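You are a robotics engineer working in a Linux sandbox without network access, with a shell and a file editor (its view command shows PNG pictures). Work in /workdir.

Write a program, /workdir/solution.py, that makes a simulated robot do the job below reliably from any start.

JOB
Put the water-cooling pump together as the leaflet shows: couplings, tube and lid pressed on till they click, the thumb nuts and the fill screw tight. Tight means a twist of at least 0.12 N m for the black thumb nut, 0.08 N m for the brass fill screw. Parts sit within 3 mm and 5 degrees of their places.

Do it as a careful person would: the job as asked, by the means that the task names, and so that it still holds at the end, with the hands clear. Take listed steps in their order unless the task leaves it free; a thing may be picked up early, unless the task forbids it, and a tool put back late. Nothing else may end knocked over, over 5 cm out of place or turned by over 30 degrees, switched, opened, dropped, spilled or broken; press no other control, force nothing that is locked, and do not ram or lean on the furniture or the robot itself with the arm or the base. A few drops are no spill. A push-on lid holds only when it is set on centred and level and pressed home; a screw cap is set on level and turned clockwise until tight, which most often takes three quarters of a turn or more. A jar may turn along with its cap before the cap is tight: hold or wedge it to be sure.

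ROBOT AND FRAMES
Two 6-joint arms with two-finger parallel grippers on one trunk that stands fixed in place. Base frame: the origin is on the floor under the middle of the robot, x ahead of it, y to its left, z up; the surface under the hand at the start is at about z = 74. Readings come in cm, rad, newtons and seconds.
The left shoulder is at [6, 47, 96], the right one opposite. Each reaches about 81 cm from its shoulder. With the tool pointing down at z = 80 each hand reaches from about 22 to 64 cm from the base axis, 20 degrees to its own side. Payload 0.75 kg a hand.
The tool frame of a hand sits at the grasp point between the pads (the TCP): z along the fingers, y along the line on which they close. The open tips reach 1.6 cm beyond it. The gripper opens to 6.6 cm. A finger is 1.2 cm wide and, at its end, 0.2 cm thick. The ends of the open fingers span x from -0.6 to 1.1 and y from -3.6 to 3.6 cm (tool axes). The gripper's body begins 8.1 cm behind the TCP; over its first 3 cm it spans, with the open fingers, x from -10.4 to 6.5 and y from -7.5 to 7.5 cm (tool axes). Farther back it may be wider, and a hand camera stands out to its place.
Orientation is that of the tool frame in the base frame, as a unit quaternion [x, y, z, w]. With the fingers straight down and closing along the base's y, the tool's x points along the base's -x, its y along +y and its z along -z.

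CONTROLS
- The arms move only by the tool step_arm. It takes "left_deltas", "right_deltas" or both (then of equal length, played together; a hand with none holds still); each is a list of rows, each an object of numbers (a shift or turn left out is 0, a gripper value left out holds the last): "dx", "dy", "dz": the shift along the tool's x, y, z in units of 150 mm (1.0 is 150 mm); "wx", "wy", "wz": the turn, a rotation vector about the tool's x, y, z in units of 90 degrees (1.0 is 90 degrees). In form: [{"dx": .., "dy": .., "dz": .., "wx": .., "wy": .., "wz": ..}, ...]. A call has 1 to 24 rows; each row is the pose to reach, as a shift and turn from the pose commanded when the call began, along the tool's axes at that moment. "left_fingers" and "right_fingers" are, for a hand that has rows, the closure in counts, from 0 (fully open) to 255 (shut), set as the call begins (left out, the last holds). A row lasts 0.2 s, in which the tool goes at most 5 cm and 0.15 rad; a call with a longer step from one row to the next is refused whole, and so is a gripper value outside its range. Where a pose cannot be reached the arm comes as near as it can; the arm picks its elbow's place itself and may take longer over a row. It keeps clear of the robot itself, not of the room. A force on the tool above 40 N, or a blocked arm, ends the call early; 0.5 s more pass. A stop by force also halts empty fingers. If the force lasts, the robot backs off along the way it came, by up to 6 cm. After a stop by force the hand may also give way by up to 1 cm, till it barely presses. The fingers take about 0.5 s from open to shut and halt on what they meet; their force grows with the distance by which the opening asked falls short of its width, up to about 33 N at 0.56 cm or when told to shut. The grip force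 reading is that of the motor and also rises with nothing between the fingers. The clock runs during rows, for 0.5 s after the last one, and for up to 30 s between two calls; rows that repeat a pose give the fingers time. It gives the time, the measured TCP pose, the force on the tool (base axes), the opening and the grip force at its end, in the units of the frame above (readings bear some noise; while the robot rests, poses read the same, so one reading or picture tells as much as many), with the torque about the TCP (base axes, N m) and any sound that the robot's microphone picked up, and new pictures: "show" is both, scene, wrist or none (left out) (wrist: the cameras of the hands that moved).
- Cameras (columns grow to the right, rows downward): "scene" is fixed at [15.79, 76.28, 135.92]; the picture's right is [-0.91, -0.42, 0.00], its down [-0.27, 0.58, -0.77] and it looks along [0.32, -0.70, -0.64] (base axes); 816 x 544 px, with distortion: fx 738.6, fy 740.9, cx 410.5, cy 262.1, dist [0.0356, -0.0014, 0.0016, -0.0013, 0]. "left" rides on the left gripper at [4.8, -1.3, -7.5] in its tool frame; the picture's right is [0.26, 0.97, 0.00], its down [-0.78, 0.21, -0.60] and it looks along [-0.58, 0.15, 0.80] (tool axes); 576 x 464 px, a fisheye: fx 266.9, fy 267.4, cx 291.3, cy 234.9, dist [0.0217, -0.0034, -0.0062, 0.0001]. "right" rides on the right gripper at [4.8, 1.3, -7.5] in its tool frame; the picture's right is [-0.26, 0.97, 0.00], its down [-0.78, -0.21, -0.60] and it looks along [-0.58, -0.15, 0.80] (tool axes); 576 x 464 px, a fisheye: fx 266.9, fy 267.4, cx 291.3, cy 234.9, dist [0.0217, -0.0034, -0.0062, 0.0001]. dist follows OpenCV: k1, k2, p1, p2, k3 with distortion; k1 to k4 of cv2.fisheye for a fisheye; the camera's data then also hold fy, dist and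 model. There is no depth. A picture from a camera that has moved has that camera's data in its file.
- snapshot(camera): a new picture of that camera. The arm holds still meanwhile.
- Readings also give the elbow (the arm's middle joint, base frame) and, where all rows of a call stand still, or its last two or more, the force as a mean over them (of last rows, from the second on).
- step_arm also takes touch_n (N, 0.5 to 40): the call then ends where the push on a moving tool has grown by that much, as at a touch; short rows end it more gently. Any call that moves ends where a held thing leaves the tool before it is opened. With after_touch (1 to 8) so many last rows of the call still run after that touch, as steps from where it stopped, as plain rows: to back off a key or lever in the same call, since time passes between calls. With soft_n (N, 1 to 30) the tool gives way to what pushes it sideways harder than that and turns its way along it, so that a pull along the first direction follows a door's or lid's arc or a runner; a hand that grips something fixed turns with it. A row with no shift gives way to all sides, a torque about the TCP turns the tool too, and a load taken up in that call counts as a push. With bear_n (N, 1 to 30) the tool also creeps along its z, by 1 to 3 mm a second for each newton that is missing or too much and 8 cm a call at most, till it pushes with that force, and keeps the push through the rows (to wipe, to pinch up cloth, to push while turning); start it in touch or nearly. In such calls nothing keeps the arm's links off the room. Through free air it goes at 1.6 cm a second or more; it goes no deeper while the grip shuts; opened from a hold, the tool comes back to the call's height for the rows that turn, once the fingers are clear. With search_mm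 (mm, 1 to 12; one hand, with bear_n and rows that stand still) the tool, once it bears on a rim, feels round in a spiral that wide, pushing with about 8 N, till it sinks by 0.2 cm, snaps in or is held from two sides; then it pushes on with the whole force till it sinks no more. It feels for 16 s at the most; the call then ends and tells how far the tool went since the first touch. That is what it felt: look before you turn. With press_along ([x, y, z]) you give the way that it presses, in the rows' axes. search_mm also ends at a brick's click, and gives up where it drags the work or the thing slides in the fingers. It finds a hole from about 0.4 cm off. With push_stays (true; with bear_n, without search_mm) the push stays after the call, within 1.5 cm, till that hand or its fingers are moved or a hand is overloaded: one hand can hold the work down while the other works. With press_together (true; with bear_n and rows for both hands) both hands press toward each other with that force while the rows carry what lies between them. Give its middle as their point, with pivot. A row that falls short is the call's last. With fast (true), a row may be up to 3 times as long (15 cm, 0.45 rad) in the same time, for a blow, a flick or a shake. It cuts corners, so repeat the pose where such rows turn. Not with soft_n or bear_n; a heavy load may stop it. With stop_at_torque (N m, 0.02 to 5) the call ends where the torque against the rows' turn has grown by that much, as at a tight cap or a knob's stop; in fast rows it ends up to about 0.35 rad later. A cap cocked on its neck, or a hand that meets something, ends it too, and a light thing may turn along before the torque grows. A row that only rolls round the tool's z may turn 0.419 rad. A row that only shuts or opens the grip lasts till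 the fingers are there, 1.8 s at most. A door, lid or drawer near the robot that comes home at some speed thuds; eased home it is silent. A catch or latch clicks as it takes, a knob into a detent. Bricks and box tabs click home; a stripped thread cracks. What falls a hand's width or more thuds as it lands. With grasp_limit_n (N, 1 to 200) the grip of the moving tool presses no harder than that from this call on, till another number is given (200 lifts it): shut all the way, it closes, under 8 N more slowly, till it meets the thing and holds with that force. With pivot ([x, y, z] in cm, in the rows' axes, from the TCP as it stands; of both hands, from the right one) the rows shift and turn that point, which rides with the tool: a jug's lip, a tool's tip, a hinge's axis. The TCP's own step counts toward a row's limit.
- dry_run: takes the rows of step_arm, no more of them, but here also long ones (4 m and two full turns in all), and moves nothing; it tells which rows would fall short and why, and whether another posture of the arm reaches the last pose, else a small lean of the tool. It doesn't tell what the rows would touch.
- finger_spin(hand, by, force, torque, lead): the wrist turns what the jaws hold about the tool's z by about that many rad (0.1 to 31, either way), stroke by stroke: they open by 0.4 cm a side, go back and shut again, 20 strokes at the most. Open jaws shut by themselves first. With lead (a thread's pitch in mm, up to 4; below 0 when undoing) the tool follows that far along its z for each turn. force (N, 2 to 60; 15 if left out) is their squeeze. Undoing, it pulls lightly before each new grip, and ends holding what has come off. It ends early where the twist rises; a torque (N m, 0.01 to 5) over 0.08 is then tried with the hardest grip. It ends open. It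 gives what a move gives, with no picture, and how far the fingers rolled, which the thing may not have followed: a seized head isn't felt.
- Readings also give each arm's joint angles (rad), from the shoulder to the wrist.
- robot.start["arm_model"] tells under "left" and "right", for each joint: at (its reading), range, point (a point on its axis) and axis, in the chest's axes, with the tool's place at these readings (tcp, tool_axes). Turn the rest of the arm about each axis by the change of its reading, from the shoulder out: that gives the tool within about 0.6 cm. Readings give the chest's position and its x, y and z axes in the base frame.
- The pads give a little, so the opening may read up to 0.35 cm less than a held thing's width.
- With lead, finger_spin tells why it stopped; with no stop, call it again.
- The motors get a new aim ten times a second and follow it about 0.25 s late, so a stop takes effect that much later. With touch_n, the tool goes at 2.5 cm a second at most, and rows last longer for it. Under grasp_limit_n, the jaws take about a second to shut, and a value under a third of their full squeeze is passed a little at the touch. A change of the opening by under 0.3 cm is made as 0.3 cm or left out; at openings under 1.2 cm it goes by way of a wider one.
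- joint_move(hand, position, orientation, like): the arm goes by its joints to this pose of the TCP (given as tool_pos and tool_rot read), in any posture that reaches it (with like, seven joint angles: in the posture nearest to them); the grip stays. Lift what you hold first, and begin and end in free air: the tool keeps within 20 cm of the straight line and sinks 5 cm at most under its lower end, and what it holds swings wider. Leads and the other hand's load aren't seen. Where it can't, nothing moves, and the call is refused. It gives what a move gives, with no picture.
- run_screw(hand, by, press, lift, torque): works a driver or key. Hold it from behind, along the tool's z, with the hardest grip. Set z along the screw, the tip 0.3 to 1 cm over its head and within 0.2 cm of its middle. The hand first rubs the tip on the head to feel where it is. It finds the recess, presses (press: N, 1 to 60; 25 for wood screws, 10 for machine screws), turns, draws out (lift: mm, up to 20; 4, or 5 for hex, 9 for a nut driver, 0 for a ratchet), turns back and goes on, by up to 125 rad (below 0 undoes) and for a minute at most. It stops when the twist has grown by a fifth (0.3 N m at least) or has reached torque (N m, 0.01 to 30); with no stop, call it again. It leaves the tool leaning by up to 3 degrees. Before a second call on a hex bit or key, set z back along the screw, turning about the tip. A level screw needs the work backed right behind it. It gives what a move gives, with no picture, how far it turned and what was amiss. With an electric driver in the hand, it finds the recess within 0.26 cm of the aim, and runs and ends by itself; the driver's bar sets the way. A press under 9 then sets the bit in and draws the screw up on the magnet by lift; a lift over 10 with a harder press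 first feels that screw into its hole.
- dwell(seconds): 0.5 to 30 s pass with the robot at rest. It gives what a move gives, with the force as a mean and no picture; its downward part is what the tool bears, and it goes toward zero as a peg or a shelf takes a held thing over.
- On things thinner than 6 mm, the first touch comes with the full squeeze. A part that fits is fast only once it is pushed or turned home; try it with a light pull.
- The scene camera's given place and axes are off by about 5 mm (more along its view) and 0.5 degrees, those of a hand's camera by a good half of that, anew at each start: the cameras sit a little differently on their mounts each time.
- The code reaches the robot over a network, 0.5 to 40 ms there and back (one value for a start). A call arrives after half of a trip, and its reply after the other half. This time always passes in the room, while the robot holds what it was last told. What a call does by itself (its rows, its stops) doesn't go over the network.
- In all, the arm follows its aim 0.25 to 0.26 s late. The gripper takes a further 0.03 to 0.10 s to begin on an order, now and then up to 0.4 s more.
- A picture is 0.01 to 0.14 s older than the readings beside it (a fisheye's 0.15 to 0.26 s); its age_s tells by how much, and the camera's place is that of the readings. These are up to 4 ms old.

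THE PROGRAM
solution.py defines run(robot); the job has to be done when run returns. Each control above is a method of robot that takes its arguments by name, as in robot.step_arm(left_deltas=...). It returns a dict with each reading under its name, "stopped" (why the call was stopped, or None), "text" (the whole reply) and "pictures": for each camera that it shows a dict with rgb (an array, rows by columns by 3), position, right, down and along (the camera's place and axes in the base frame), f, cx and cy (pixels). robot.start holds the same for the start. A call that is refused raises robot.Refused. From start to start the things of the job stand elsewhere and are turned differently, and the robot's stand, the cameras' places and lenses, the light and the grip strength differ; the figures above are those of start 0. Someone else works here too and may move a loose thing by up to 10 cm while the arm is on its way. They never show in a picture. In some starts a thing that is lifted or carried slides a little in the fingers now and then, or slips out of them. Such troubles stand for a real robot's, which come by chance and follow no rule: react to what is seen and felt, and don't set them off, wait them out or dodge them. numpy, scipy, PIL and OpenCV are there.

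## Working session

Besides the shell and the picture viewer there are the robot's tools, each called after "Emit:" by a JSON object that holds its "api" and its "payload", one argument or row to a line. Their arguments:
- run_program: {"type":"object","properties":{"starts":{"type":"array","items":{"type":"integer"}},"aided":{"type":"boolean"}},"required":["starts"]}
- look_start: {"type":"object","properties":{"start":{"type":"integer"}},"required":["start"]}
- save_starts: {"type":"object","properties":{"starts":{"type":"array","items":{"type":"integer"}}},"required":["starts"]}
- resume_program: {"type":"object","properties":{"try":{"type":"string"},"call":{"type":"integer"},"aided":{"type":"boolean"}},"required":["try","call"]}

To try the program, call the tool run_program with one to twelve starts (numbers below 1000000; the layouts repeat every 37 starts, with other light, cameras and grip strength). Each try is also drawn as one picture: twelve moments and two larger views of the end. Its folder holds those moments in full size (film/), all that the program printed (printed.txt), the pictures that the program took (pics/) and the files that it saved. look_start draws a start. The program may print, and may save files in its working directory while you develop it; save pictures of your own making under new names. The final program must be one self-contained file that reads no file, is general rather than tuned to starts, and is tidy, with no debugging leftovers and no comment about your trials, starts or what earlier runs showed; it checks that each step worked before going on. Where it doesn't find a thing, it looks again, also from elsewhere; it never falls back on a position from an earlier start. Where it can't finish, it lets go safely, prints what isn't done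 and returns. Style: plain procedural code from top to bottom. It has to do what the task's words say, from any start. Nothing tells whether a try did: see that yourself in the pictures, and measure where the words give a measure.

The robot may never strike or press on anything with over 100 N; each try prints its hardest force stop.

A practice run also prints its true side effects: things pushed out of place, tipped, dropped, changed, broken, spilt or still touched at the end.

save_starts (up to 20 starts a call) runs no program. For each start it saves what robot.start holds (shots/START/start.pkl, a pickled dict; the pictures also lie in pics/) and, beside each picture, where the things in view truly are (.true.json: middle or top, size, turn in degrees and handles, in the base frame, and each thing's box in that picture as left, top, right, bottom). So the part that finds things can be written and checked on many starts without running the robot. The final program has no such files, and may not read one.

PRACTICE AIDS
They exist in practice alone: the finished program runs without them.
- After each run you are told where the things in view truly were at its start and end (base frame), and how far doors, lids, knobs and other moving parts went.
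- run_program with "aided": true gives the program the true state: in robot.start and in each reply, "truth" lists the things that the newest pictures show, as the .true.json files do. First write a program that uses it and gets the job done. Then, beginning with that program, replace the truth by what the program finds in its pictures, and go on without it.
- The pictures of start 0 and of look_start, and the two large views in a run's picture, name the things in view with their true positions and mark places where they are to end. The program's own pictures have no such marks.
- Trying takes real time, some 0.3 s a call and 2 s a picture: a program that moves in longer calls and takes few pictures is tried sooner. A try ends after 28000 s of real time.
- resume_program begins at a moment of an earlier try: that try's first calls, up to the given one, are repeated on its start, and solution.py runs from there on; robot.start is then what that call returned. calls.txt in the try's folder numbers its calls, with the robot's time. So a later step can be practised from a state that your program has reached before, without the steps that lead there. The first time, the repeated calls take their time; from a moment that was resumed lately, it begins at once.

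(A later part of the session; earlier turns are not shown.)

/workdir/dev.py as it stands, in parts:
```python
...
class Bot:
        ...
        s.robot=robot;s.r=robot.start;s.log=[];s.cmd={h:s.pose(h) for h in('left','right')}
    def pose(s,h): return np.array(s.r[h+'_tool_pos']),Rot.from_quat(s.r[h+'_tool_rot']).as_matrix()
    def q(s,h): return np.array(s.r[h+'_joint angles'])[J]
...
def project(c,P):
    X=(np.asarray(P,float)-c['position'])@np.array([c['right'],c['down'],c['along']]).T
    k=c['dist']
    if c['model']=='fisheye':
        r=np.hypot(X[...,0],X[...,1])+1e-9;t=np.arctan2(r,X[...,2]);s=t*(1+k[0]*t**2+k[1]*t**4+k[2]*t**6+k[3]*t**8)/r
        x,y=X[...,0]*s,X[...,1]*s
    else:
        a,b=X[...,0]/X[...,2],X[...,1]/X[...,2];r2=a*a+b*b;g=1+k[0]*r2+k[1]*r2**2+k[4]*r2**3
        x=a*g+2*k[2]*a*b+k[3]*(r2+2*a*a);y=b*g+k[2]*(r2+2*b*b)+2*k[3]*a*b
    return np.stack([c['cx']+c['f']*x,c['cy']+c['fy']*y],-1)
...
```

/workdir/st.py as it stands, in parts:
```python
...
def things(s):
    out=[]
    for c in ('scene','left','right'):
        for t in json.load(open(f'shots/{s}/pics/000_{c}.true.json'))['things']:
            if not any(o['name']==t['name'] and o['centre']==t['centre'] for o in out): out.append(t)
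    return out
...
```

View /workdir/v/a.png

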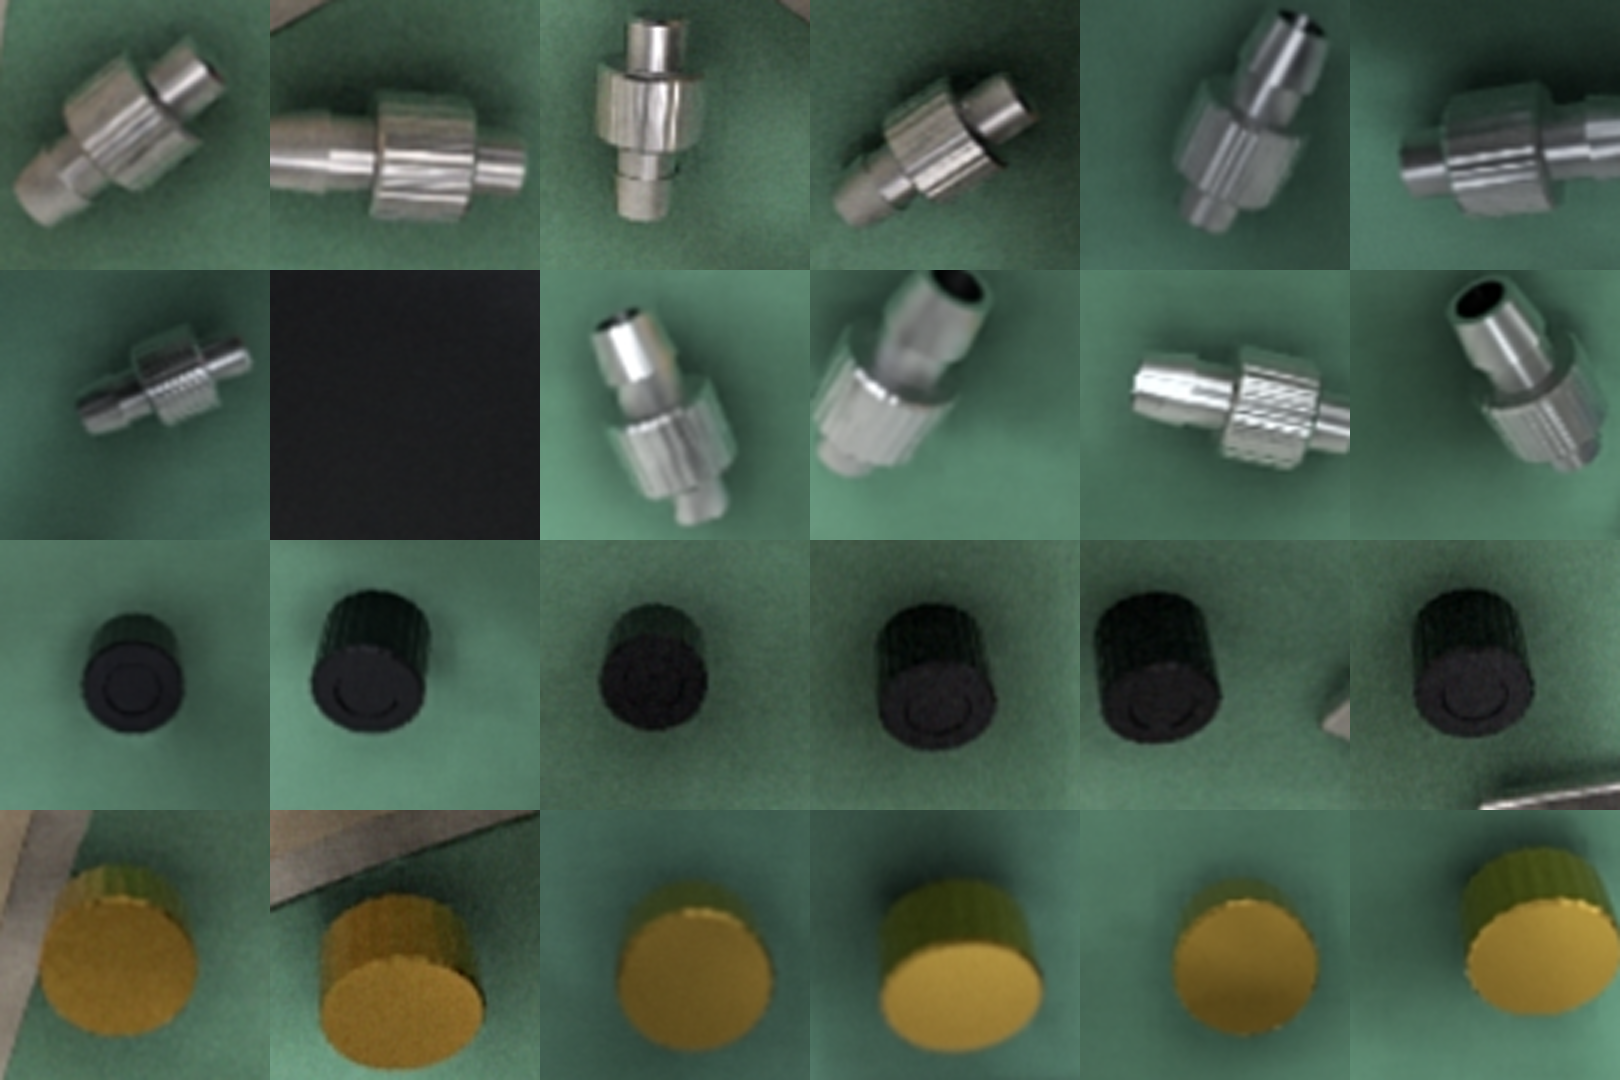

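View /workdir/v/b.png

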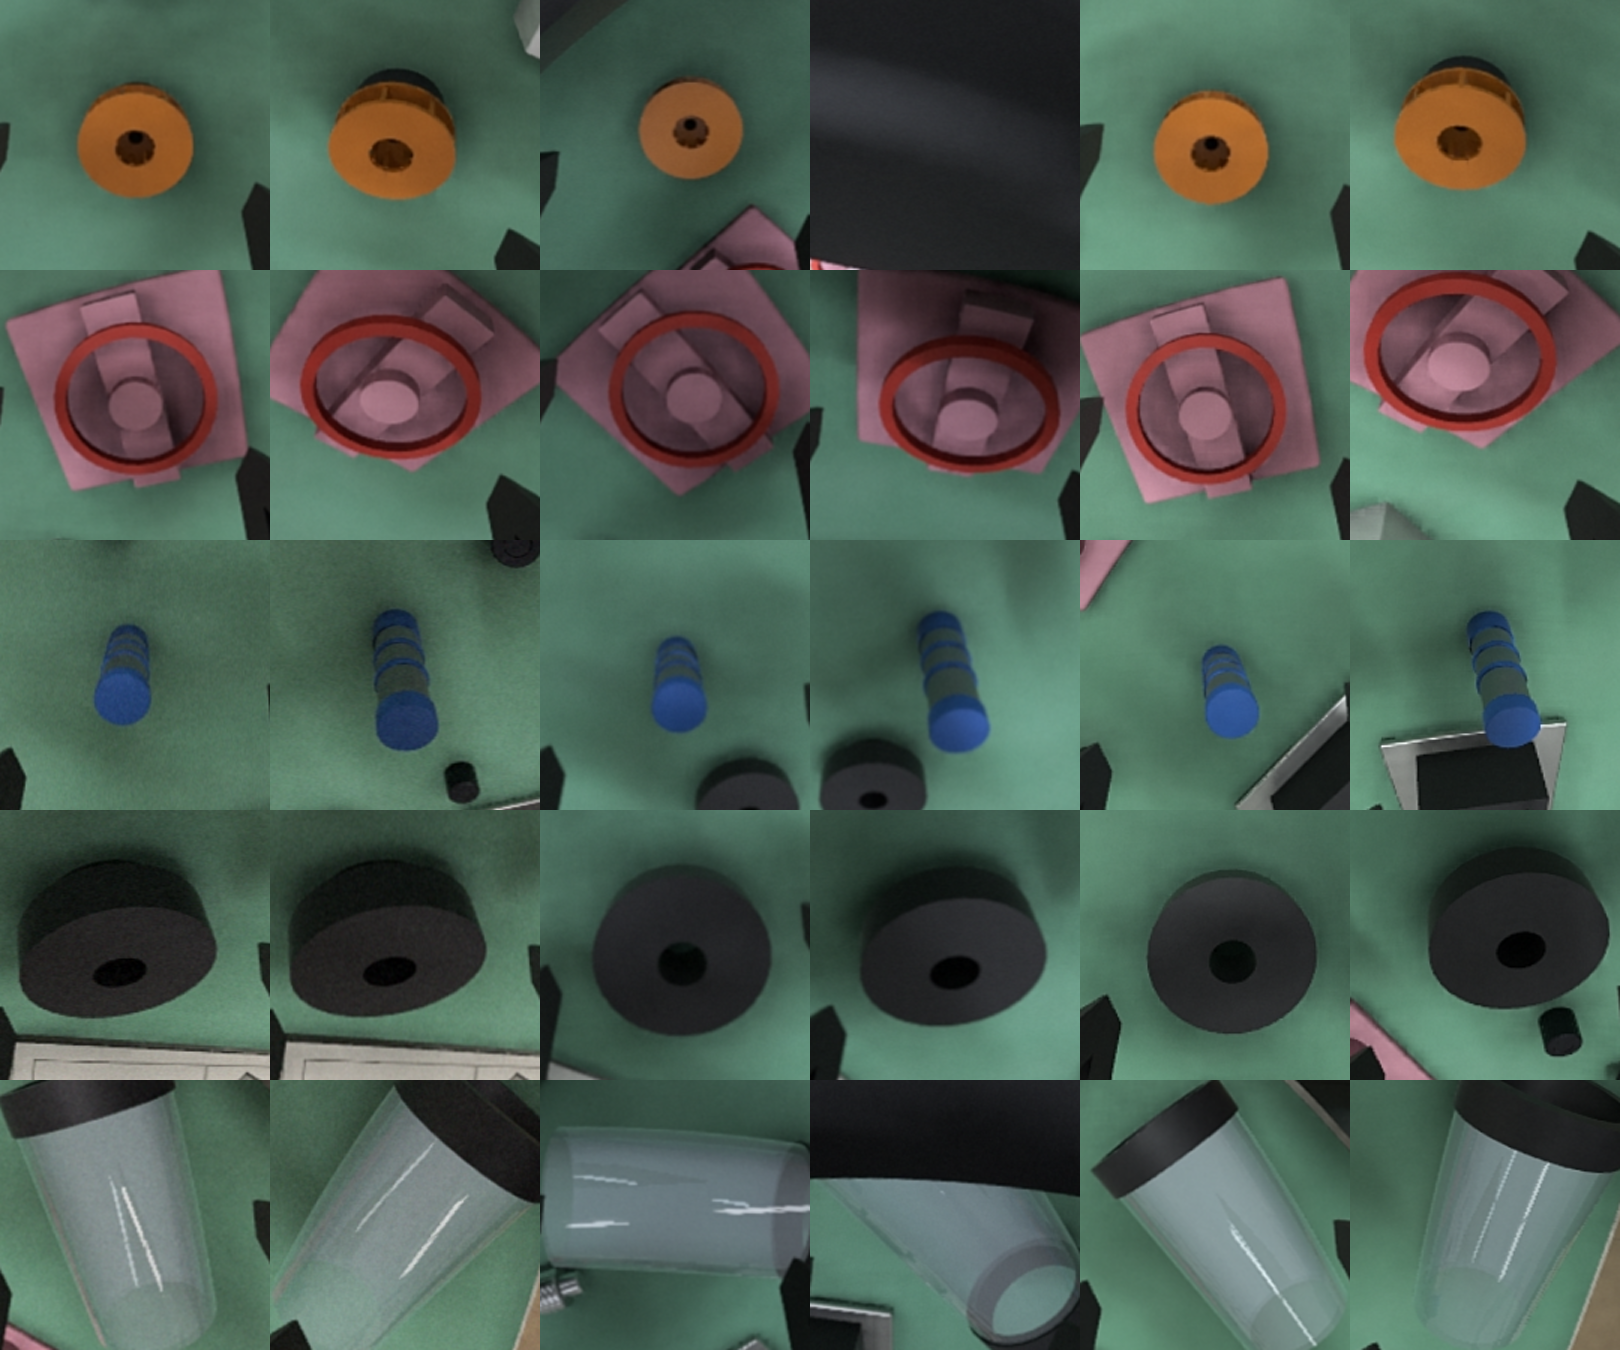

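```bash
cd /workdir; python3 -c "
from dev import *
D=pickle.load(open('runs/005_start7/log.pkl','rb'))
F=[e for e in D['log'] if e['tag']=='fing']
print([(e['r'][e['hand']+'_gripper_width'],e['r'][e['hand']+'_finger_force']) for e in F])
g=lambda e:(255*(e['r']['pictures'][e['hand']]['rgb'][...,::-1]/255.)**.6).astype(np.uint8)
cv2.imwrite('v/a.png',np.vstack([np.hstack([g(F[i]) for i in r]) for r in ((0,3,7),(8,12,15))]))
"
```

```text
[(6.6, 0.0), (5.59, 0.0), (4.5, 0.1), (3.51, 0.1), (2.5, 0.0), (1.4, 0.0), (0.6, 0.0), (0.0, 24.3), (6.6, 0.1), (5.59, 0.0), (4.5, 0.1), (3.51, 0.1), (2.5, 0.1), (1.4, 0.0), (0.6, 0.1), (0.0, 24.2)]
```

View /workdir/v/a.png

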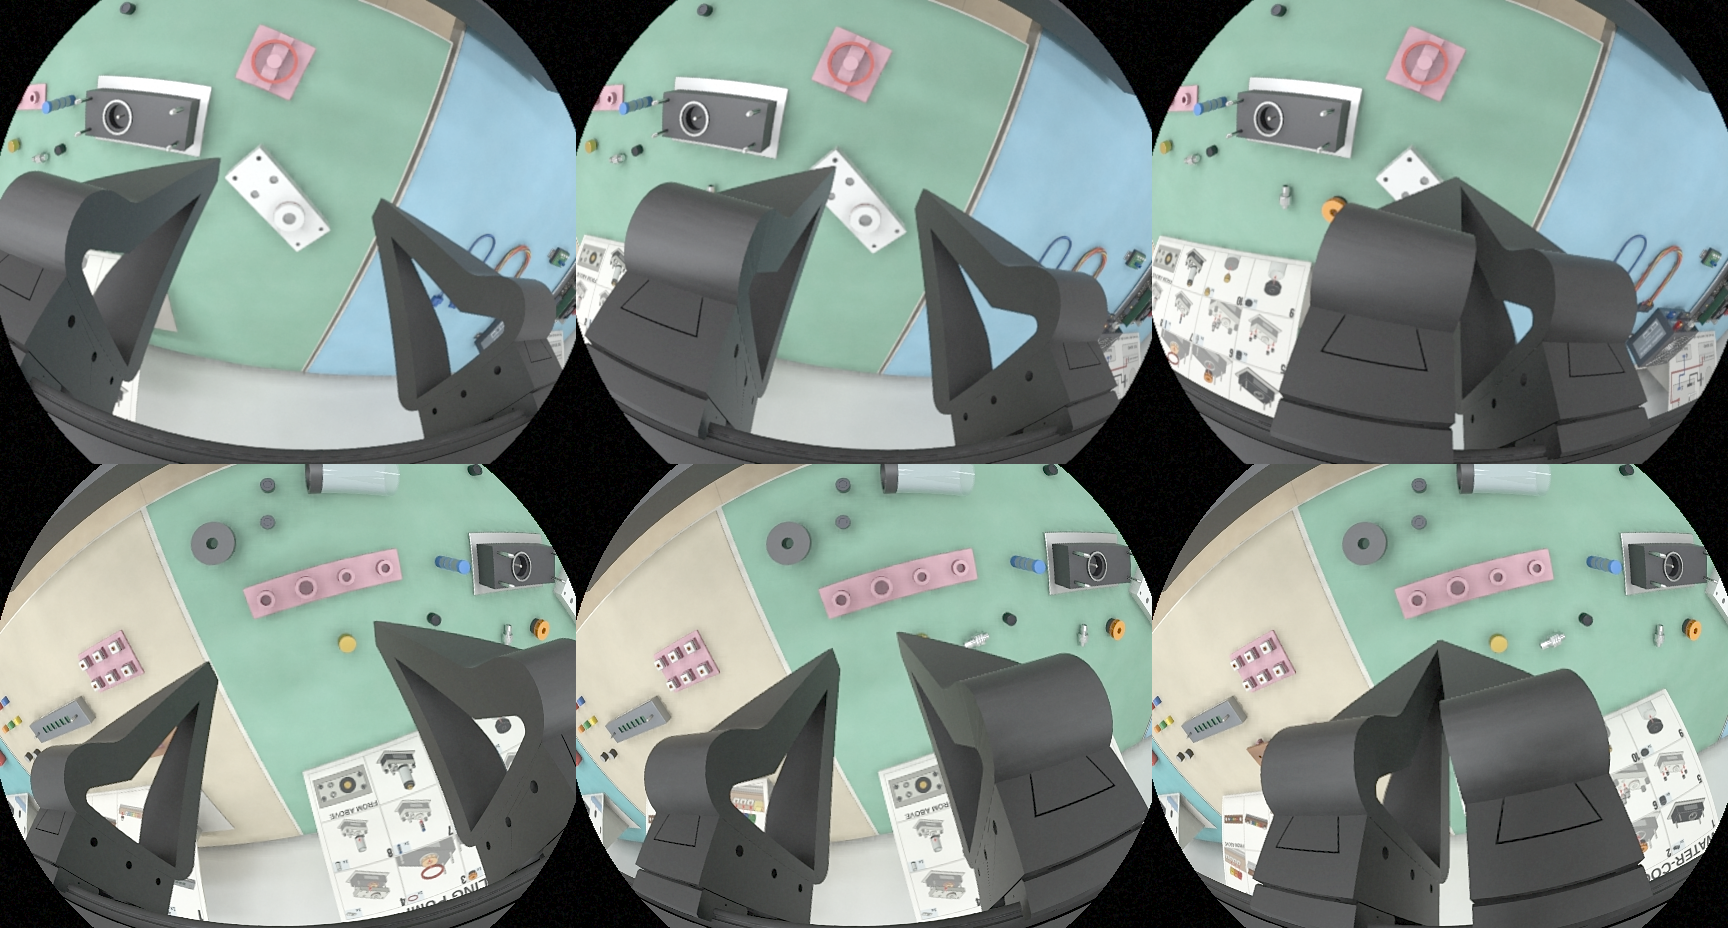

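```bash
cd /workdir; mkdir -p src; cat > src/a_geom.py <<'E'
import cv2
import numpy as np
from scipy.spatial.transform import Rotation

cv2.setNumThreads(1)

X, Y, Z = np.eye(3)
DEG = np.pi / 180


# ---------------------------------------------------------------- geometry

def norm(v):
    return float(np.linalg.norm(v))


def unit(v):
    return v / (np.linalg.norm(v, axis=-1, keepdims=True) + 1e-12)


def rot(w):
    return cv2.Rodrigues(np.asarray(w, float))[0]


def rotvec(R):
    return Rotation.from_matrix(R).as_rotvec()


def frame(p=(0, 0, 0), R=None):
    T = np.eye(4)
    T[:3, 3] = p
    if R is not None:
        T[:3, :3] = R
    return T


def inv(T):
    return frame(-T[:3, :3].T @ T[:3, 3], T[:3, :3].T)


def at(T, points):
    return np.asarray(points, float) @ T[:3, :3].T + T[:3, 3]


def shifted(T, d):
    return frame(T[:3, 3] + d, T[:3, :3])


def twisted(T, twist, centre):
    """T turned by twist[3:] about centre, then shifted by twist[:3]."""
    R = rot(twist[3:])
    return frame(centre + twist[:3] + R @ (T[:3, 3] - centre), R @ T[:3, :3])


def gap(A, B):
    """Shift and turn that lead from pose A to pose B."""
    return np.r_[B[:3, 3] - A[:3, 3], rotvec(B[:3, :3] @ A[:3, :3].T)]


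def align(a, b):
    """The smallest rotation that turns direction a into b."""
    axis = np.cross(a, b)
    if norm(axis) < 1e-9 and a @ b < 0:
        return rot(unit(np.cross(a, X if abs(a[0]) < 0.9 else Y)) * np.pi)
    return rot(unit(axis) * np.arctan2(norm(axis), a @ b))


def heading(v):
    return float(np.arctan2(v[1], v[0]))


def way(angle):
    return np.array([np.cos(angle), np.sin(angle), 0.0])


def wrap(angle):
    return (angle + np.pi) % (2 * np.pi) - np.pi


def angle_between(a, b):
    return float(np.arctan2(norm(np.cross(a, b)), a @ b))

E
cat > src/c_vision.py <<'E'

# ---------------------------------------------------------------- pictures

OPPONENT = np.array([[0.33, 0.34, 0.33], [1.2, -1.2, 0.0], [-0.6, -0.6, 1.2]], np.float32)


def prepare(shot):
    """A camera's reply with its pose and the colour gradients that the model fits use."""
    pic = {key: shot[key] for key in ("rgb", "f", "fy", "cx", "cy", "dist", "model")}
    axes = np.array([shot["right"], shot["down"], shot["along"]]).T
    pic["T"] = frame(shot["position"], Rotation.from_matrix(axes).as_matrix())
    smooth = cv2.GaussianBlur(shot["rgb"].astype(np.float32), (0, 0), 0.8)
    colour = smooth @ OPPONENT.T
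    colour[..., 1:] = cv2.GaussianBlur(colour[..., 1:], (0, 0), 0.7)
    pic["colour"] = colour
    pic["dx"] = cv2.Sobel(colour, cv2.CV_32F, 1, 0, scale=1 / 8)
    pic["dy"] = cv2.Sobel(colour, cv2.CV_32F, 0, 1, scale=1 / 8)
    lit = cv2.GaussianBlur(smooth.max(2), (0, 0), 2) > 9
    rows, cols = np.indices(lit.shape)
    if pic["model"] == "fisheye":
        radius = np.hypot(cols - pic["cx"], rows - pic["cy"])
        lit = radius < np.percentile(radius[lit], 99.5) - 6
    else:
        lit[:] = True
    lit[:3] = lit[-3:] = lit[:, :3] = lit[:, -3:] = False
    pic["free"] = lit.astype(np.uint8)
    return pic


def to_pixels(pic, v):
    """Pixels of directions given in the camera's own axes."""
    k = pic["dist"]
    if pic["model"] == "fisheye":
        r = np.hypot(v[..., 0], v[..., 1]) + 1e-9
        t = np.minimum(np.arctan2(r, v[..., 2]), 1.45)
        t2 = t * t
        s = t * (1 + t2 * (k[0] + t2 * (k[1] + t2 * (k[2] + t2 * k[3])))) / r
        x, y = v[..., 0] * s, v[..., 1] * s
    else:
        depth = np.maximum(v[..., 2], 0.5 * np.hypot(v[..., 0], v[..., 1]) + 1e-6)
        a, b = v[..., 0] / depth, v[..., 1] / depth
        r2 = a * a + b * b
        s = 1 + r2 * (k[0] + r2 * (k[1] + r2 * k[4]))
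        x = a * s + 2 * k[2] * a * b + k[3] * (r2 + 2 * a * a)
        y = b * s + k[2] * (r2 + 2 * b * b) + 2 * k[3] * a * b
    return np.stack([pic["cx"] + pic["f"] * x, pic["cy"] + pic["fy"] * y], -1)


def project(pic, points):
    return to_pixels(pic, (np.asarray(points, float) - pic["T"][:3, 3]) @ pic["T"][:3, :3])


def rays(pic, pixels):
    """Unit directions, in the base frame, of these pixels."""
    xy = (np.asarray(pixels, float) - [pic["cx"], pic["cy"]]) / [pic["f"], pic["fy"]]
    r = np.linalg.norm(xy, axis=-1, keepdims=True) + 1e-9
    k, t = pic["dist"], r
    for _ in range(5):
        t2 = t * t
        if pic["model"] == "fisheye":
            t = r / (1 + t2 * (k[0] + t2 * (k[1] + t2 * (k[2] + t2 * k[3]))))
        else:
            t = r / (1 + t2 * (k[0] + t2 * k[1]))
    if pic["model"] != "fisheye":
        t = np.arctan(t)
    return np.concatenate([xy / r * np.sin(t), np.cos(t)], -1) @ pic["T"][:3, :3].T


def on_level(pic, pixels, z):
    d, eye = rays(pic, pixels), pic["T"][:3, 3]
    return eye + d * ((z - eye[2]) / np.minimum(d[..., 2:], -0.02))


def sample(image, pixels, mode=cv2.INTER_LINEAR):
    grid = np.asarray(pixels, np.float32)
    grid = grid.reshape(-1, grid.shape[-2] if grid.ndim > 2 else 1, 2)
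    out = cv2.remap(image, grid, None, mode, borderValue=0)
    return out.reshape(np.shape(pixels)[:-1] + image.shape[2:])


def is_free(pic, pixels):
    return sample(pic["free"], pixels, cv2.INTER_NEAREST) > 0


# ---------------------------------------------------------------- models against pictures

def cast(shape, eye, d):
    """Distance, solid and outward normal where rays from eye first meet a shape (own axes)."""
    depth, which, normal = np.full(len(d), np.inf), np.full(len(d), -1), np.zeros((len(d), 3))
    d = np.where(np.abs(d) < 1e-9, 1e-9, d)
    flat = d[:, 0] ** 2 + d[:, 1] ** 2

    def keep(t, ok, index, normal_of):
        hit = np.flatnonzero(ok & (t < depth) & (t > 0))
        if len(hit):
            depth[hit], which[hit], normal[hit] = t[hit], index, normal_of(hit)

    for i, s in enumerate(shape):
        if "low" in s:
            a, b = (s["low"] - eye) / d, (s["high"] - eye) / d
            near = np.minimum(a, b)
            t, side = near.max(1), near.argmax(1)
            keep(t, t < np.maximum(a, b).min(1), i, lambda h: -np.eye(3)[side[h]] * np.sign(d[h]))
            continue
        o = eye[:2] - s["xy"]
        z0, z1 = s["z"]
        along = d[:, :2] @ o
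        for radius, sign in ((s["r"], -1), (s["bore"], 1)):
            if radius and z1 > z0:
                disc = along ** 2 - flat * (o @ o - radius ** 2)
                t = (-along + sign * np.sqrt(np.maximum(disc, 0))) / flat
                z = eye[2] + t * d[:, 2]
                keep(t, (disc > 0) & (z >= z0) & (z <= z1), i,
                     lambda h: np.c_[-sign * (o + t[h, None] * d[h, :2]) / radius, np.zeros(len(h))])
        if eye[2] > z1 or eye[2] < z0:
            up = eye[2] > z1
            t = ((z1 if up else z0) - eye[2]) / d[:, 2]
            r2 = o @ o + 2 * t * along + t * t * flat
            keep(t, (r2 <= s["r"] ** 2) & (r2 >= s["bore"] ** 2), i, lambda h: Z if up else -Z)
    return depth, which, normal


def outline(shape, eye, step):
    """Points and tangents along every rim, corner and silhouette line of a shape."""
    points, tangents = [], []

    def line(a, b):
        n = int(np.clip(norm(b - a) / step, 2, 40))
        points.append(a + np.outer((np.arange(n) + 0.5) / n, b - a))
        tangents.append(np.tile(unit(b - a), (n, 1)))

    for s in shape:
        if "low" in s:
            ends = np.array([s["low"], s["high"]])
            for axis in range(3):
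                for i, j in ((0, 0), (0, 1), (1, 0), (1, 1)):
                    a = ends[0].copy()
                    a[(axis + 1) % 3], a[(axis + 2) % 3] = ends[i, (axis + 1) % 3], ends[j, (axis + 2) % 3]
                    b = a.copy()
                    b[axis] = ends[1, axis]
                    line(a, b)
            continue
        z0, z1 = s["z"]
        for radius in (s["r"], s["bore"]):
            for z in {z0, z1} if radius else ():
                n = int(np.clip(2 * np.pi * radius / step, 10, 90))
                t = np.arange(n) * 2 * np.pi / n
                c, n_sin = np.cos(t), np.sin(t)
                points.append(np.c_[s["xy"][0] + radius * c, s["xy"][1] + radius * n_sin, np.full(n, z)])
                tangents.append(np.c_[-n_sin, c, np.zeros(n)])
        o = eye[:2] - s["xy"]
        if norm(o) > s["r"] and z1 - z0 > 0.25:
            for sign in (-1, 1):
                xy = s["xy"] + s["r"] * way(heading(o) + sign * np.arccos(s["r"] / norm(o)))[:2]
                line(np.r_[xy, z0], np.r_[xy, z1])
    return np.vstack(points), np.vstack(tangents)


def paint(eye, d, things):
    """Distance, thing, expected colour and glossiness along rays through (shape, pose) things."""
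    depth, owner = np.full(len(d), np.inf), np.full(len(d), -1)
    colour, gloss = np.tile(MAT, (len(d), 1)), np.zeros(len(d))
    for k, (shape, T) in enumerate(things):
        t, which, normal = cast(shape, at(inv(T), eye), d @ T[:3, :3])
        hit = np.flatnonzero(t < depth)
        looks = np.array([LOOKS[s["look"]] for s in shape])[which[hit]]
        up = np.clip(normal[hit] @ T[2, :3], 0, 1)[:, None]
        colour[hit] = looks[:, :3] * up + looks[:, 3:6] * (1 - up)
        depth[hit], owner[hit], gloss[hit] = t[hit], k, looks[:, 6]
    return depth, owner, colour, gloss


def edges(pic, shape, T, others=(), spacing=3.0):
    """The model's edge points that this picture should show, with the colour step across each."""
    eye = pic["T"][:3, 3]
    local, tangent = outline(shape, at(inv(T), eye), spacing * norm(T[:3, 3] - eye) / pic["f"])
    points = at(T, local)
    pixels = project(pic, points)
    inside = is_free(pic, pixels)
    total = len(points)
    local, points, pixels, tangent = local[inside], points[inside], pixels[inside], tangent[inside]
    distance = np.linalg.norm(points - eye, axis=1)
    d = unit(points - eye)
    across = unit(np.cross(d, tangent @ T[:3, :3].T)) / pic["f"]
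    probes = np.vstack([unit(d + k * across) for k in (0.05, -0.05, 1.2, -1.2)])
    depth, owner, colour, gloss = (v.reshape((4, len(d)) + v.shape[1:])
                                   for v in paint(eye, probes, [(shape, T), *others]))
    seen = ((owner[:2] == 0) & (np.abs(depth[:2] - distance) < 0.03 + 0.012 * distance)).any(0)
    seen &= depth[:2].min(0) > distance - 0.03 - 0.012 * distance
    step = (colour[2] - colour[3]) @ OPPONENT.T
    contrast = np.linalg.norm(step, axis=1)
    seen &= (contrast > 9) & (np.abs(colour[0] - colour[1]).sum(1) > 8)
    normal = project(pic, eye + d + across) - pixels
    along = project(pic, points + 0.01 * tangent @ T[:3, :3].T) - pixels
    perp = unit(along[:, ::-1] * [1, -1])
    normal = perp * np.sign((perp * normal).sum(1, keepdims=True))
    found = {"local": local, "pixels": pixels, "normal": normal, "step": unit(step),
             "contrast": contrast, "gloss": gloss[2:].max(0)}
    found = {key: v[seen] for key, v in found.items()}
    found["inside"] = inside.sum() / total
    return found


def response(pic, e, pixels):
    """How well the gradient at pixels (edge point by candidate) agrees with each expected step."""
    dx, dy = sample(pic["dx"], pixels), sample(pic["dy"], pixels)
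    nx, ny = e["normal"][:, 0, None, None], e["normal"][:, 1, None, None]
    g, sideways = dx * nx + dy * ny, dx * ny - dy * nx
    step, gloss = e["step"][:, None, :], e["gloss"][:, None]
    match = (g * step).sum(2)
    match += gloss * (np.abs(g[..., 0]) * np.maximum(np.abs(step[..., 0]), 0.5) - g[..., 0] * step[..., 0])
    return match - 0.5 * np.linalg.norm(sideways, axis=2)


def agreement(e, match):
    return np.clip(match / (1.0 + 0.035 * e["contrast"][:, None]), 0, 1)


def slide(pic, shape, T, reach, others=()):
    """The best score of the model within reach pixels of T, and T swung about the camera to it."""
    e = edges(pic, shape, T, others, spacing=4.0)
    if len(e["local"]) < 10:
        return 0.0, T
    e = {key: v[::1 + len(e["local"]) // 160] for key, v in e.items() if key != "inside"}
    ticks = np.arange(-reach, reach + 0.1, 1.5)
    shifts = np.stack(np.meshgrid(ticks, ticks), -1).reshape(-1, 2)
    score = agreement(e, response(pic, e, e["pixels"][:, None] + shifts)).mean(0)
    best = np.argmax(score - 0.03 * (shifts ** 2).sum(1) / reach ** 2)
    middle = e["pixels"].mean(0)
    swing = align(rays(pic, middle), rays(pic, middle + shifts[best]))
    eye, centre = pic["T"][:3, 3], at(T, e["local"].mean(0))
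    return float(score[best]), shifted(T, eye + swing @ (centre - eye) - centre)


def measure(pic, e, T, reach):
    """Offsets along each edge point's normal to the edge that the picture shows, with weights."""
    pixels = project(pic, at(T, e["local"]))
    ticks = np.arange(-reach - 0.5, reach + 0.51, 0.5)
    match = response(pic, e, pixels[:, None] + ticks[:, None] * e["normal"][:, None])
    peak = (match[:, 1:-1] >= match[:, :-2]) & (match[:, 1:-1] > match[:, 2:])
    enough = 2.0 + 0.08 * e["contrast"][:, None]
    rank = np.where(peak, np.tanh(match[:, 1:-1] / enough), -1) * (1 - 0.35 * (ticks[1:-1] / reach) ** 2)
    k, i = np.arange(len(pixels)), rank.argmax(1) + 1
    a, b, c = match[k, i - 1], match[k, i], match[k, i + 1]
    offset = ticks[i] + 0.25 * np.clip((a - c) / np.minimum(a - 2 * b + c, -1e-6), -1, 1)
    weight = agreement(e, b[:, None])[:, 0] ** 2 * peak[k, i - 1]
    return pixels, offset, weight


def fit(pic, shape, T, prior, others=(), reaches=(6, 3, 2)):
    """Pose of a shape from its edges. prior: pose, centre and covariance of shift and turn.

    Returns the pose, a score from 0 to 1, the number of edge points and the pose's covariance.
    """
    T0, centre0, cov = prior
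    middle = at(inv(T0), centre0)
    stiffness = np.linalg.inv(cov)
    H = stiffness
    for reach in reaches:
        e = edges(pic, shape, T, others)
        if len(e["local"]) < 10:
            return T, 0.0, 0, cov
        for _ in range(3):
            pixels, offset, weight = measure(pic, e, T, reach)
            points, centre = at(T, e["local"]), at(T, middle)
            slope = np.stack([((project(pic, points + 0.01 * a) - pixels) * e["normal"]).sum(1) / 0.01
                              for a in (X, Y, Z)], 1)
            J = np.c_[slope, np.cross(points - centre, slope)]
            back = np.r_[centre0 - centre, rotvec(T0[:3, :3] @ T[:3, :3].T)]
            weight *= min(1.0, 60 / (weight.sum() + 1e-6)) / 0.6 ** 2
            twist = np.zeros(6)
            for scale in (0.7 * reach, 0.4 * reach, 0.3 * reach):
                w = weight / (1 + ((offset - J @ twist) / scale) ** 2) ** 2
                H = (J.T * w) @ J + stiffness
                twist = np.linalg.solve(H, (J.T * w) @ offset + stiffness @ back)
            T = twisted(T, twist, centre)
    _, offset, weight = measure(pic, e, T, 2)
    score = float(np.mean(np.sqrt(weight) * np.clip(1.75 - np.abs(offset), 0, 1)))
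    return T, score, len(offset), np.linalg.inv(H)

E
cat > src/b_models.py <<'E'

# ---------------------------------------------------------------- the parts (cm, z up, foot at z = 0)

MAT = np.array([84.0, 128, 102])
# Colour facing up, colour facing sideways, and how much of the brightness is mere reflection.
LOOKS = {
    "black": (50, 48, 54, 20, 27, 24, 0),
    "hole": (14, 14, 15, 14, 14, 15, 0),
    "pit": (85, 87, 85, 85, 87, 85, 0),
    "white": (192, 192, 192, 128, 140, 132, 0),
    "steel": (165, 165, 168, 95, 110, 100, 0.7),
    "bright": (170, 170, 172, 50, 52, 52, 0),
    "chrome": (150, 150, 152, 115, 125, 120, 1),
    "brass": (165, 132, 55, 80, 88, 30, 0.6),
    "orange": (195, 115, 45, 110, 68, 18, 0),
    "brown": (70, 40, 12, 70, 40, 12, 0),
    "red": (160, 48, 42, 105, 32, 28, 0),
    "blue": (52, 92, 165, 30, 62, 108, 0),
    "mesh": (70, 88, 85, 62, 80, 75, 0),
    "clear": (120, 140, 143, 112, 135, 136, 0.3),
    "pink": (160, 105, 125, 105, 70, 80, 0),
}


def box(length, width, z0, z1, look):
    half = np.array([length / 2, width / 2, 0])
    return {"low": -half + z0 * Z, "high": half + z1 * Z, "look": look}


def drum(diameter, z0, z1, look, xy=(0, 0), bore=0.0):
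    return {"r": diameter / 2, "bore": bore / 2, "z": (z0, z1), "xy": np.array(xy, float), "look": look}


def spot(diameter, z, look, xy=(0, 0)):
    return drum(diameter, z, z, look, xy)

E
cat > dv.py <<'E'
import glob,pickle,sys,time
for f in sorted(glob.glob('/workdir/src/[a-c]_*.py')): exec(compile(open(f).read(),f,'exec'))
np.set_printoptions(suppress=True,precision=2,linewidth=200)
def draw(pic,items,z=2,gamma=.7,crop=None):
    im=(255*(pic['rgb'][...,::-1]/255.)**gamma).astype(np.uint8)
    im=cv2.resize(im,None,fx=z,fy=z,interpolation=cv2.INTER_CUBIC)
    allp=[]
    for k,(sh,T) in enumerate(items):
        e=edges(pic,sh,T,[it for j,it in enumerate(items) if j!=k])
        for u in e['pixels']: cv2.circle(im,tuple(((u+.5)*z-.5).round().astype(int)),1 if z>2 else 0,(255,0,255) if k==0 else (0,255,255),-1)
        allp.append(e['pixels'])
    if crop:
        c=allp[0].mean(0) if len(allp[0]) else np.array([288,200]);im=cv2.getRectSubPix(im,(int(crop*z),int(crop*z)),tuple(map(float,c*z)))
    return im
def sheet(ims,n,name='v/a.png'):
    ims=list(ims)
    while len(ims)%n: ims.append(ims[0]*0)
    cv2.imwrite(name,np.vstack([np.hstack(ims[i:i+n]) for i in range(0,len(ims),n)]))
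def tool_of(r,h): return frame(r[h+'_tool_pos'],Rotation.from_quat(r[h+'_tool_rot']).as_matrix())
E
cat > an3.py <<'E'
from dv import *
D=pickle.load(open('runs/005_start7/log.pkl','rb'))
F=[e for e in D['log'] if e['tag']=='fing']
ims=[]
for i in (0,3,7):
    e=F[i];pic=prepare(e['r']['pictures']['left']);print(inv(tool_of(e['r'],'left'))@pic['T'],pic['f'],pic['cx'],pic['cy'])
    im=draw(pic,[],z=2,gamma=.5)
    for x in range(0,576,50): cv2.putText(im,str(x),(2*x,215),0,.4,(0,0,255));im[::8,2*x]=(0,0,255)
    for y in range(0,464,50): cv2.putText(im,str(y),(0,2*y),0,.4,(0,0,255));im[2*y,::8]=(0,0,255)
    ims.append(im[200:])
sheet(ims[:2],1)
E
python3 an3.py
```

```text
[[ 0.26 -0.78 -0.58  4.76]
 [ 0.97  0.2   0.15 -1.3 ]
 [-0.   -0.6   0.8  -7.48]
 [ 0.    0.    0.    1.  ]] 266.9 291.3 234.9
[[ 0.26 -0.78 -0.58  4.77]
 [ 0.97  0.2   0.15 -1.31]
 [ 0.   -0.6   0.8  -7.45]
 [ 0.    0.    0.    1.  ]] 266.9 291.3 234.9
[[ 0.25 -0.78 -0.58  4.77]
 [ 0.97  0.2   0.15 -1.26]
 [-0.   -0.6   0.8  -7.46]
 [ 0.    0.    0.    1.  ]] 266.9 291.3 234.9
```

View /workdir/v/a.png

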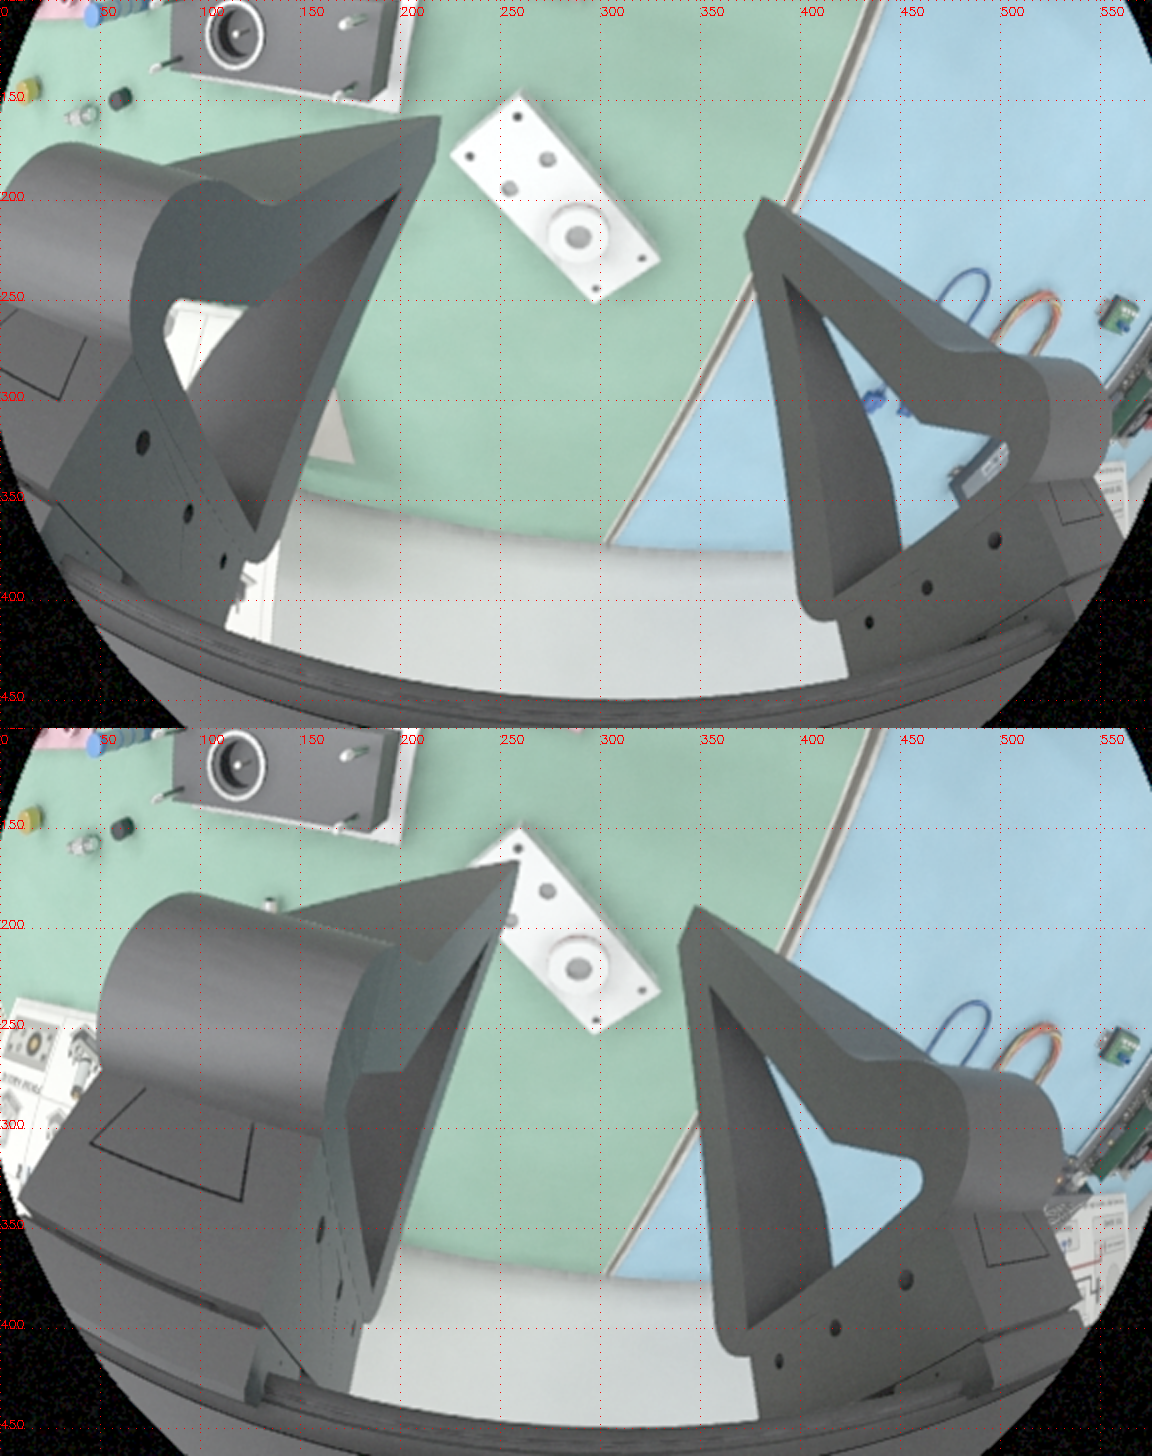

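```bash
cd /workdir; cat > an4.py <<'E'
from dv import *
D=pickle.load(open('runs/005_start7/log.pkl','rb'))
F=[e for e in D['log'] if e['tag']=='fing']
pic=prepare(F[0]['r']['pictures']['left']);pic['T']=inv(tool_of(F[0]['r'],'left'))@pic['T']
def pl(u,y):
    d=rays(pic,u);e=pic['T'][:3,3];return e+d*(y-e[1])/d[1]
for n,u in dict(A=(381,198.5),B=(372,217),C=(473,275),k1=(500,277),k2=(518,287),k3=(525,305),k4=(512,340),apex=(391,237),D=(399,400),E=(408,411),h1=(497,370),h2=(463,394),h3=(434.5,411)).items(): print(n,pl(u,3.3))
for n,u in dict(A=(219.5,158),B=(217,181),C=(136,202),h1=(71,321),h2=(93.5,356),h3=(111,380),D=(138,374)).items(): print('L',n,pl(u,-3.3))
for n,u in dict(A=(347.5,189),B=(339,210),C=(432,266),h1=(453,376),h2=(418,400)).items(): print('R2',n,pl(u,1.755))
def tri(u1,u2,dy):
    d1,d2=rays(pic,u1),rays(pic,u2);e=pic['T'][:3,3]
    t=np.linalg.lstsq(np.c_[d1,-d2],-np.array([0,dy,0]),rcond=None)[0];return e+d1*t[0]
for n,u1,u2,dy in (('A',(381,198.5),(347.5,189),-1.545),('h1',(497,370),(453,376),-1.545),('LA',(219.5,158),(259.5,166),1.545),('Lh1',(71,321),(160,351),1.545),('knuck',(35,171),(94,182),1.545),('sq',(30,300),(121,336),1.545),('Rk',(536,280),(508,273),-1.545)): print('tri',n,tri(u1,u2,dy))
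print([pl((82,182),y) for y in (-4,-4.5,-5,-5.5)],[pl((143,192),y) for y in (-2.5,-3,-3.5,-4)])
for s in (0,2,7,27):
  D=pickle.load(open(f'runs/005_start{s}/log.pkl','rb'))
  for h in ('left','right'):
    M=np.array([inv(tool_of(e['r'],h))@prepare(e['r']['pictures'][h])['T'] for e in D['log'] if e['tag']=='cal' and e['hand']==h][:8])
    c=D['start']['pictures'][h]
    print(s,h,M[:,:3,3].mean(0),M[:,:3,3].std(0),np.degrees(rotvec(M.mean(0)[:3,:3])),c['f'],c['cx'],c['cy'],c['dist'])
E
python3 an4.py
cat > an5.py <<'E'
from dv import *
def body(p):
    return [box(16,8.8,0,p['pl'],'steel'),box(p['L'],p['W'],p['pl'],p['H'],'black'),drum(p['cd'],p['H'],p['H']+p['ch'],'bright',(p['cx'],0),p['cb'])]+[drum(p['sd'],p['H'],6.9,'chrome',(a*p['sx'],b*p['sy'])) for a in(1,-1) for b in (1,-1)]
P=dict(pl=.3,L=14,W=5.6,H=4.0,cd=4.0,cb=3.6,ch=.2,cx=-1.8,sd=.5,sx=6.1,sy=1.9)
if __name__=='__main__':
    D=pickle.load(open('runs/005_start0/log.pkl','rb'));t=D['start']['truth'][0]
    T0=frame(t['centre'][:2]+[74],rot(Z*t['yaw']*DEG));ims=[]
    for e in [e for e in D['log'] if e['tag']=='cal'][:12]:
        pic=prepare(e['r']['pictures'][e['hand']]);t0=time.time()
        s,T=slide(pic,body(P),T0,30);t1=time.time()
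        T,sc,n,_=fit(pic,body(P),T,(T,T[:3,3],np.diag([1,1,1,.1,.1,.1])**2),reaches=(8,5,3,2))
        print(round(s,2),round(sc,2),n,gap(T0,T)*[1,1,1,57,57,57],round(t1-t0,2),round(time.time()-t1,2))
        ims.append(draw(pic,[(body(P),T)],z=1.8,crop=230))
    sheet(ims,4)
E
python3 an5.py
```

```text
A [1.02 3.3  1.32]
B [0.14 3.3  1.32]
C [ 2.35  3.3  -4.18]
k1 [ 2.84  3.3  -4.74]
k2 [ 3.04  3.3  -5.2 ]
k3 [ 2.96  3.3  -5.56]
k4 [ 2.4   3.3  -5.89]
apex [ 0.59  3.3  -0.6 ]
D [-1.33  3.3  -5.39]
E [-1.05  3.3  -5.82]
h1 [ 1.84  3.3  -6.17]
h2 [ 0.86  3.3  -6.18]
h3 [-0.09  3.3  -6.18]
L A [ 0.19 -3.3   3.37]
L B [-1.04 -3.3   3.54]
L C [ 2.26 -3.3  -3.99]
L h1 [ 1.89 -3.3  -6.18]
L h2 [ 0.93 -3.3  -6.17]
L h3 [-0.06 -3.3  -6.16]
L D [-1.48 -3.3  -5.41]
R2 A [1.15 1.75 1.02]
R2 B [0.25 1.75 1.  ]
R2 C [ 2.59  1.75 -4.49]
R2 h1 [ 2.1   1.75 -6.29]
R2 h2 [ 1.22  1.75 -6.29]
tri A [0.74 3.65 1.99]
tri h1 [ 1.15  4.39 -5.86]
tri LA [ 0.82 -3.02  1.87]
tri Lh1 [ 1.18 -3.8  -5.85]
tri knuck [ 2.58 -5.57 -4.16]
tri sq [ 1.85 -4.14 -6.12]
tri Rk [ 2.61  5.97 -4.18]
[array([ 2.77, -4.  , -4.49]), array([ 2.4 , -4.5 , -3.94]), array([ 2.03, -5.  , -3.39]), array([ 1.66, -5.5 , -2.83])] [array([ 3.28, -2.5 , -5.22]), array([ 2.67, -3.  , -4.28]), array([ 2.05, -3.5 , -3.34]), array([ 1.43, -4.  , -2.4 ])]
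0 left [ 4.89 -1.27 -7.47] [0.01 0.05 0.01] [-31.11 -23.97  72.46] 266.9 291.3 234.9 [ 0.02 -0.   -0.01  0.  ]
0 right [ 4.79  1.24 -7.48] [0.04 0.03 0.02] [-25.65 -33.31 100.82] 266.9 291.3 234.9 [ 0.02 -0.   -0.01  0.  ]
2 left [ 4.85 -1.22 -7.48] [0.04 0.03 0.01] [-31.11 -23.93  72.46] 266.9 291.3 234.9 [ 0.02 -0.   -0.01  0.  ]
2 right [ 4.86  1.25 -7.49] [0.03 0.02 0.02] [-25.68 -33.36 100.86] 266.9 291.3 234.9 [ 0.02 -0.   -0.01  0.  ]
7 left [ 4.79 -1.29 -7.47] [0.02 0.04 0.02] [-31.2  -24.01  72.46] 266.9 291.3 234.9 [ 0.02 -0.   -0.01  0.  ]
7 right [ 4.84  1.28 -7.48] [0.03 0.03 0.02] [-25.7  -33.36 100.8 ] 266.9 291.3 234.9 [ 0.02 -0.   -0.01  0.  ]
27 left [ 4.85 -1.32 -7.46] [0.02 0.02 0.01] [-31.19 -23.99  72.42] 266.9 291.3 234.9 [ 0.02 -0.   -0.01  0.  ]
27 right [ 4.79  1.27 -7.47] [0.02 0.03 0.01] [-25.67 -33.39 100.76] 266.9 291.3 234.9 [ 0.02 -0.   -0.01  0.  ]
0.84 0.87 509 [ 0.47  0.36 -0.78  1.16 -1.77 -0.04] 0.02 0.03
0.95 0.91 500 [ 0.56  0.4  -0.77  0.28 -1.47  0.71] 0.02 0.03
0.72 0.7 543 [ 0.75  0.57 -0.54  1.24 -2.28  0.12] 0.02 0.03
0.74 0.9 503 [-0.12  0.26 -1.18  0.26  0.99  0.41] 0.02 0.03
0.81 0.82 512 [ 1.23  0.34  0.05  1.23 -2.75  0.02] 0.02 0.03
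0.81 0.83 509 [ 0.75  0.34 -0.49  1.1  -2.44 -0.05] 0.02 0.03
0.73 0.74 545 [ 0.67  0.45 -0.43  2.58 -2.5   0.22] 0.02 0.03
0.81 0.83 519 [ 0.4   0.26 -0.72 -0.02 -1.47  0.28] 0.02 0.03
0.88 0.86 488 [ 0.6   0.27 -0.59 -0.12 -1.12  0.22] 0.02 0.03
0.83 0.86 479 [ 0.85  0.36 -0.64 -0.05 -1.84  0.42] 0.02 0.03
0.86 0.87 538 [ 0.35  0.16 -0.78  0.58 -0.79  0.51] 0.02 0.03
0.83 0.81 447 [ 0.28  0.1  -0.53  0.94 -1.67 -0.51] 0.02 0.03
```

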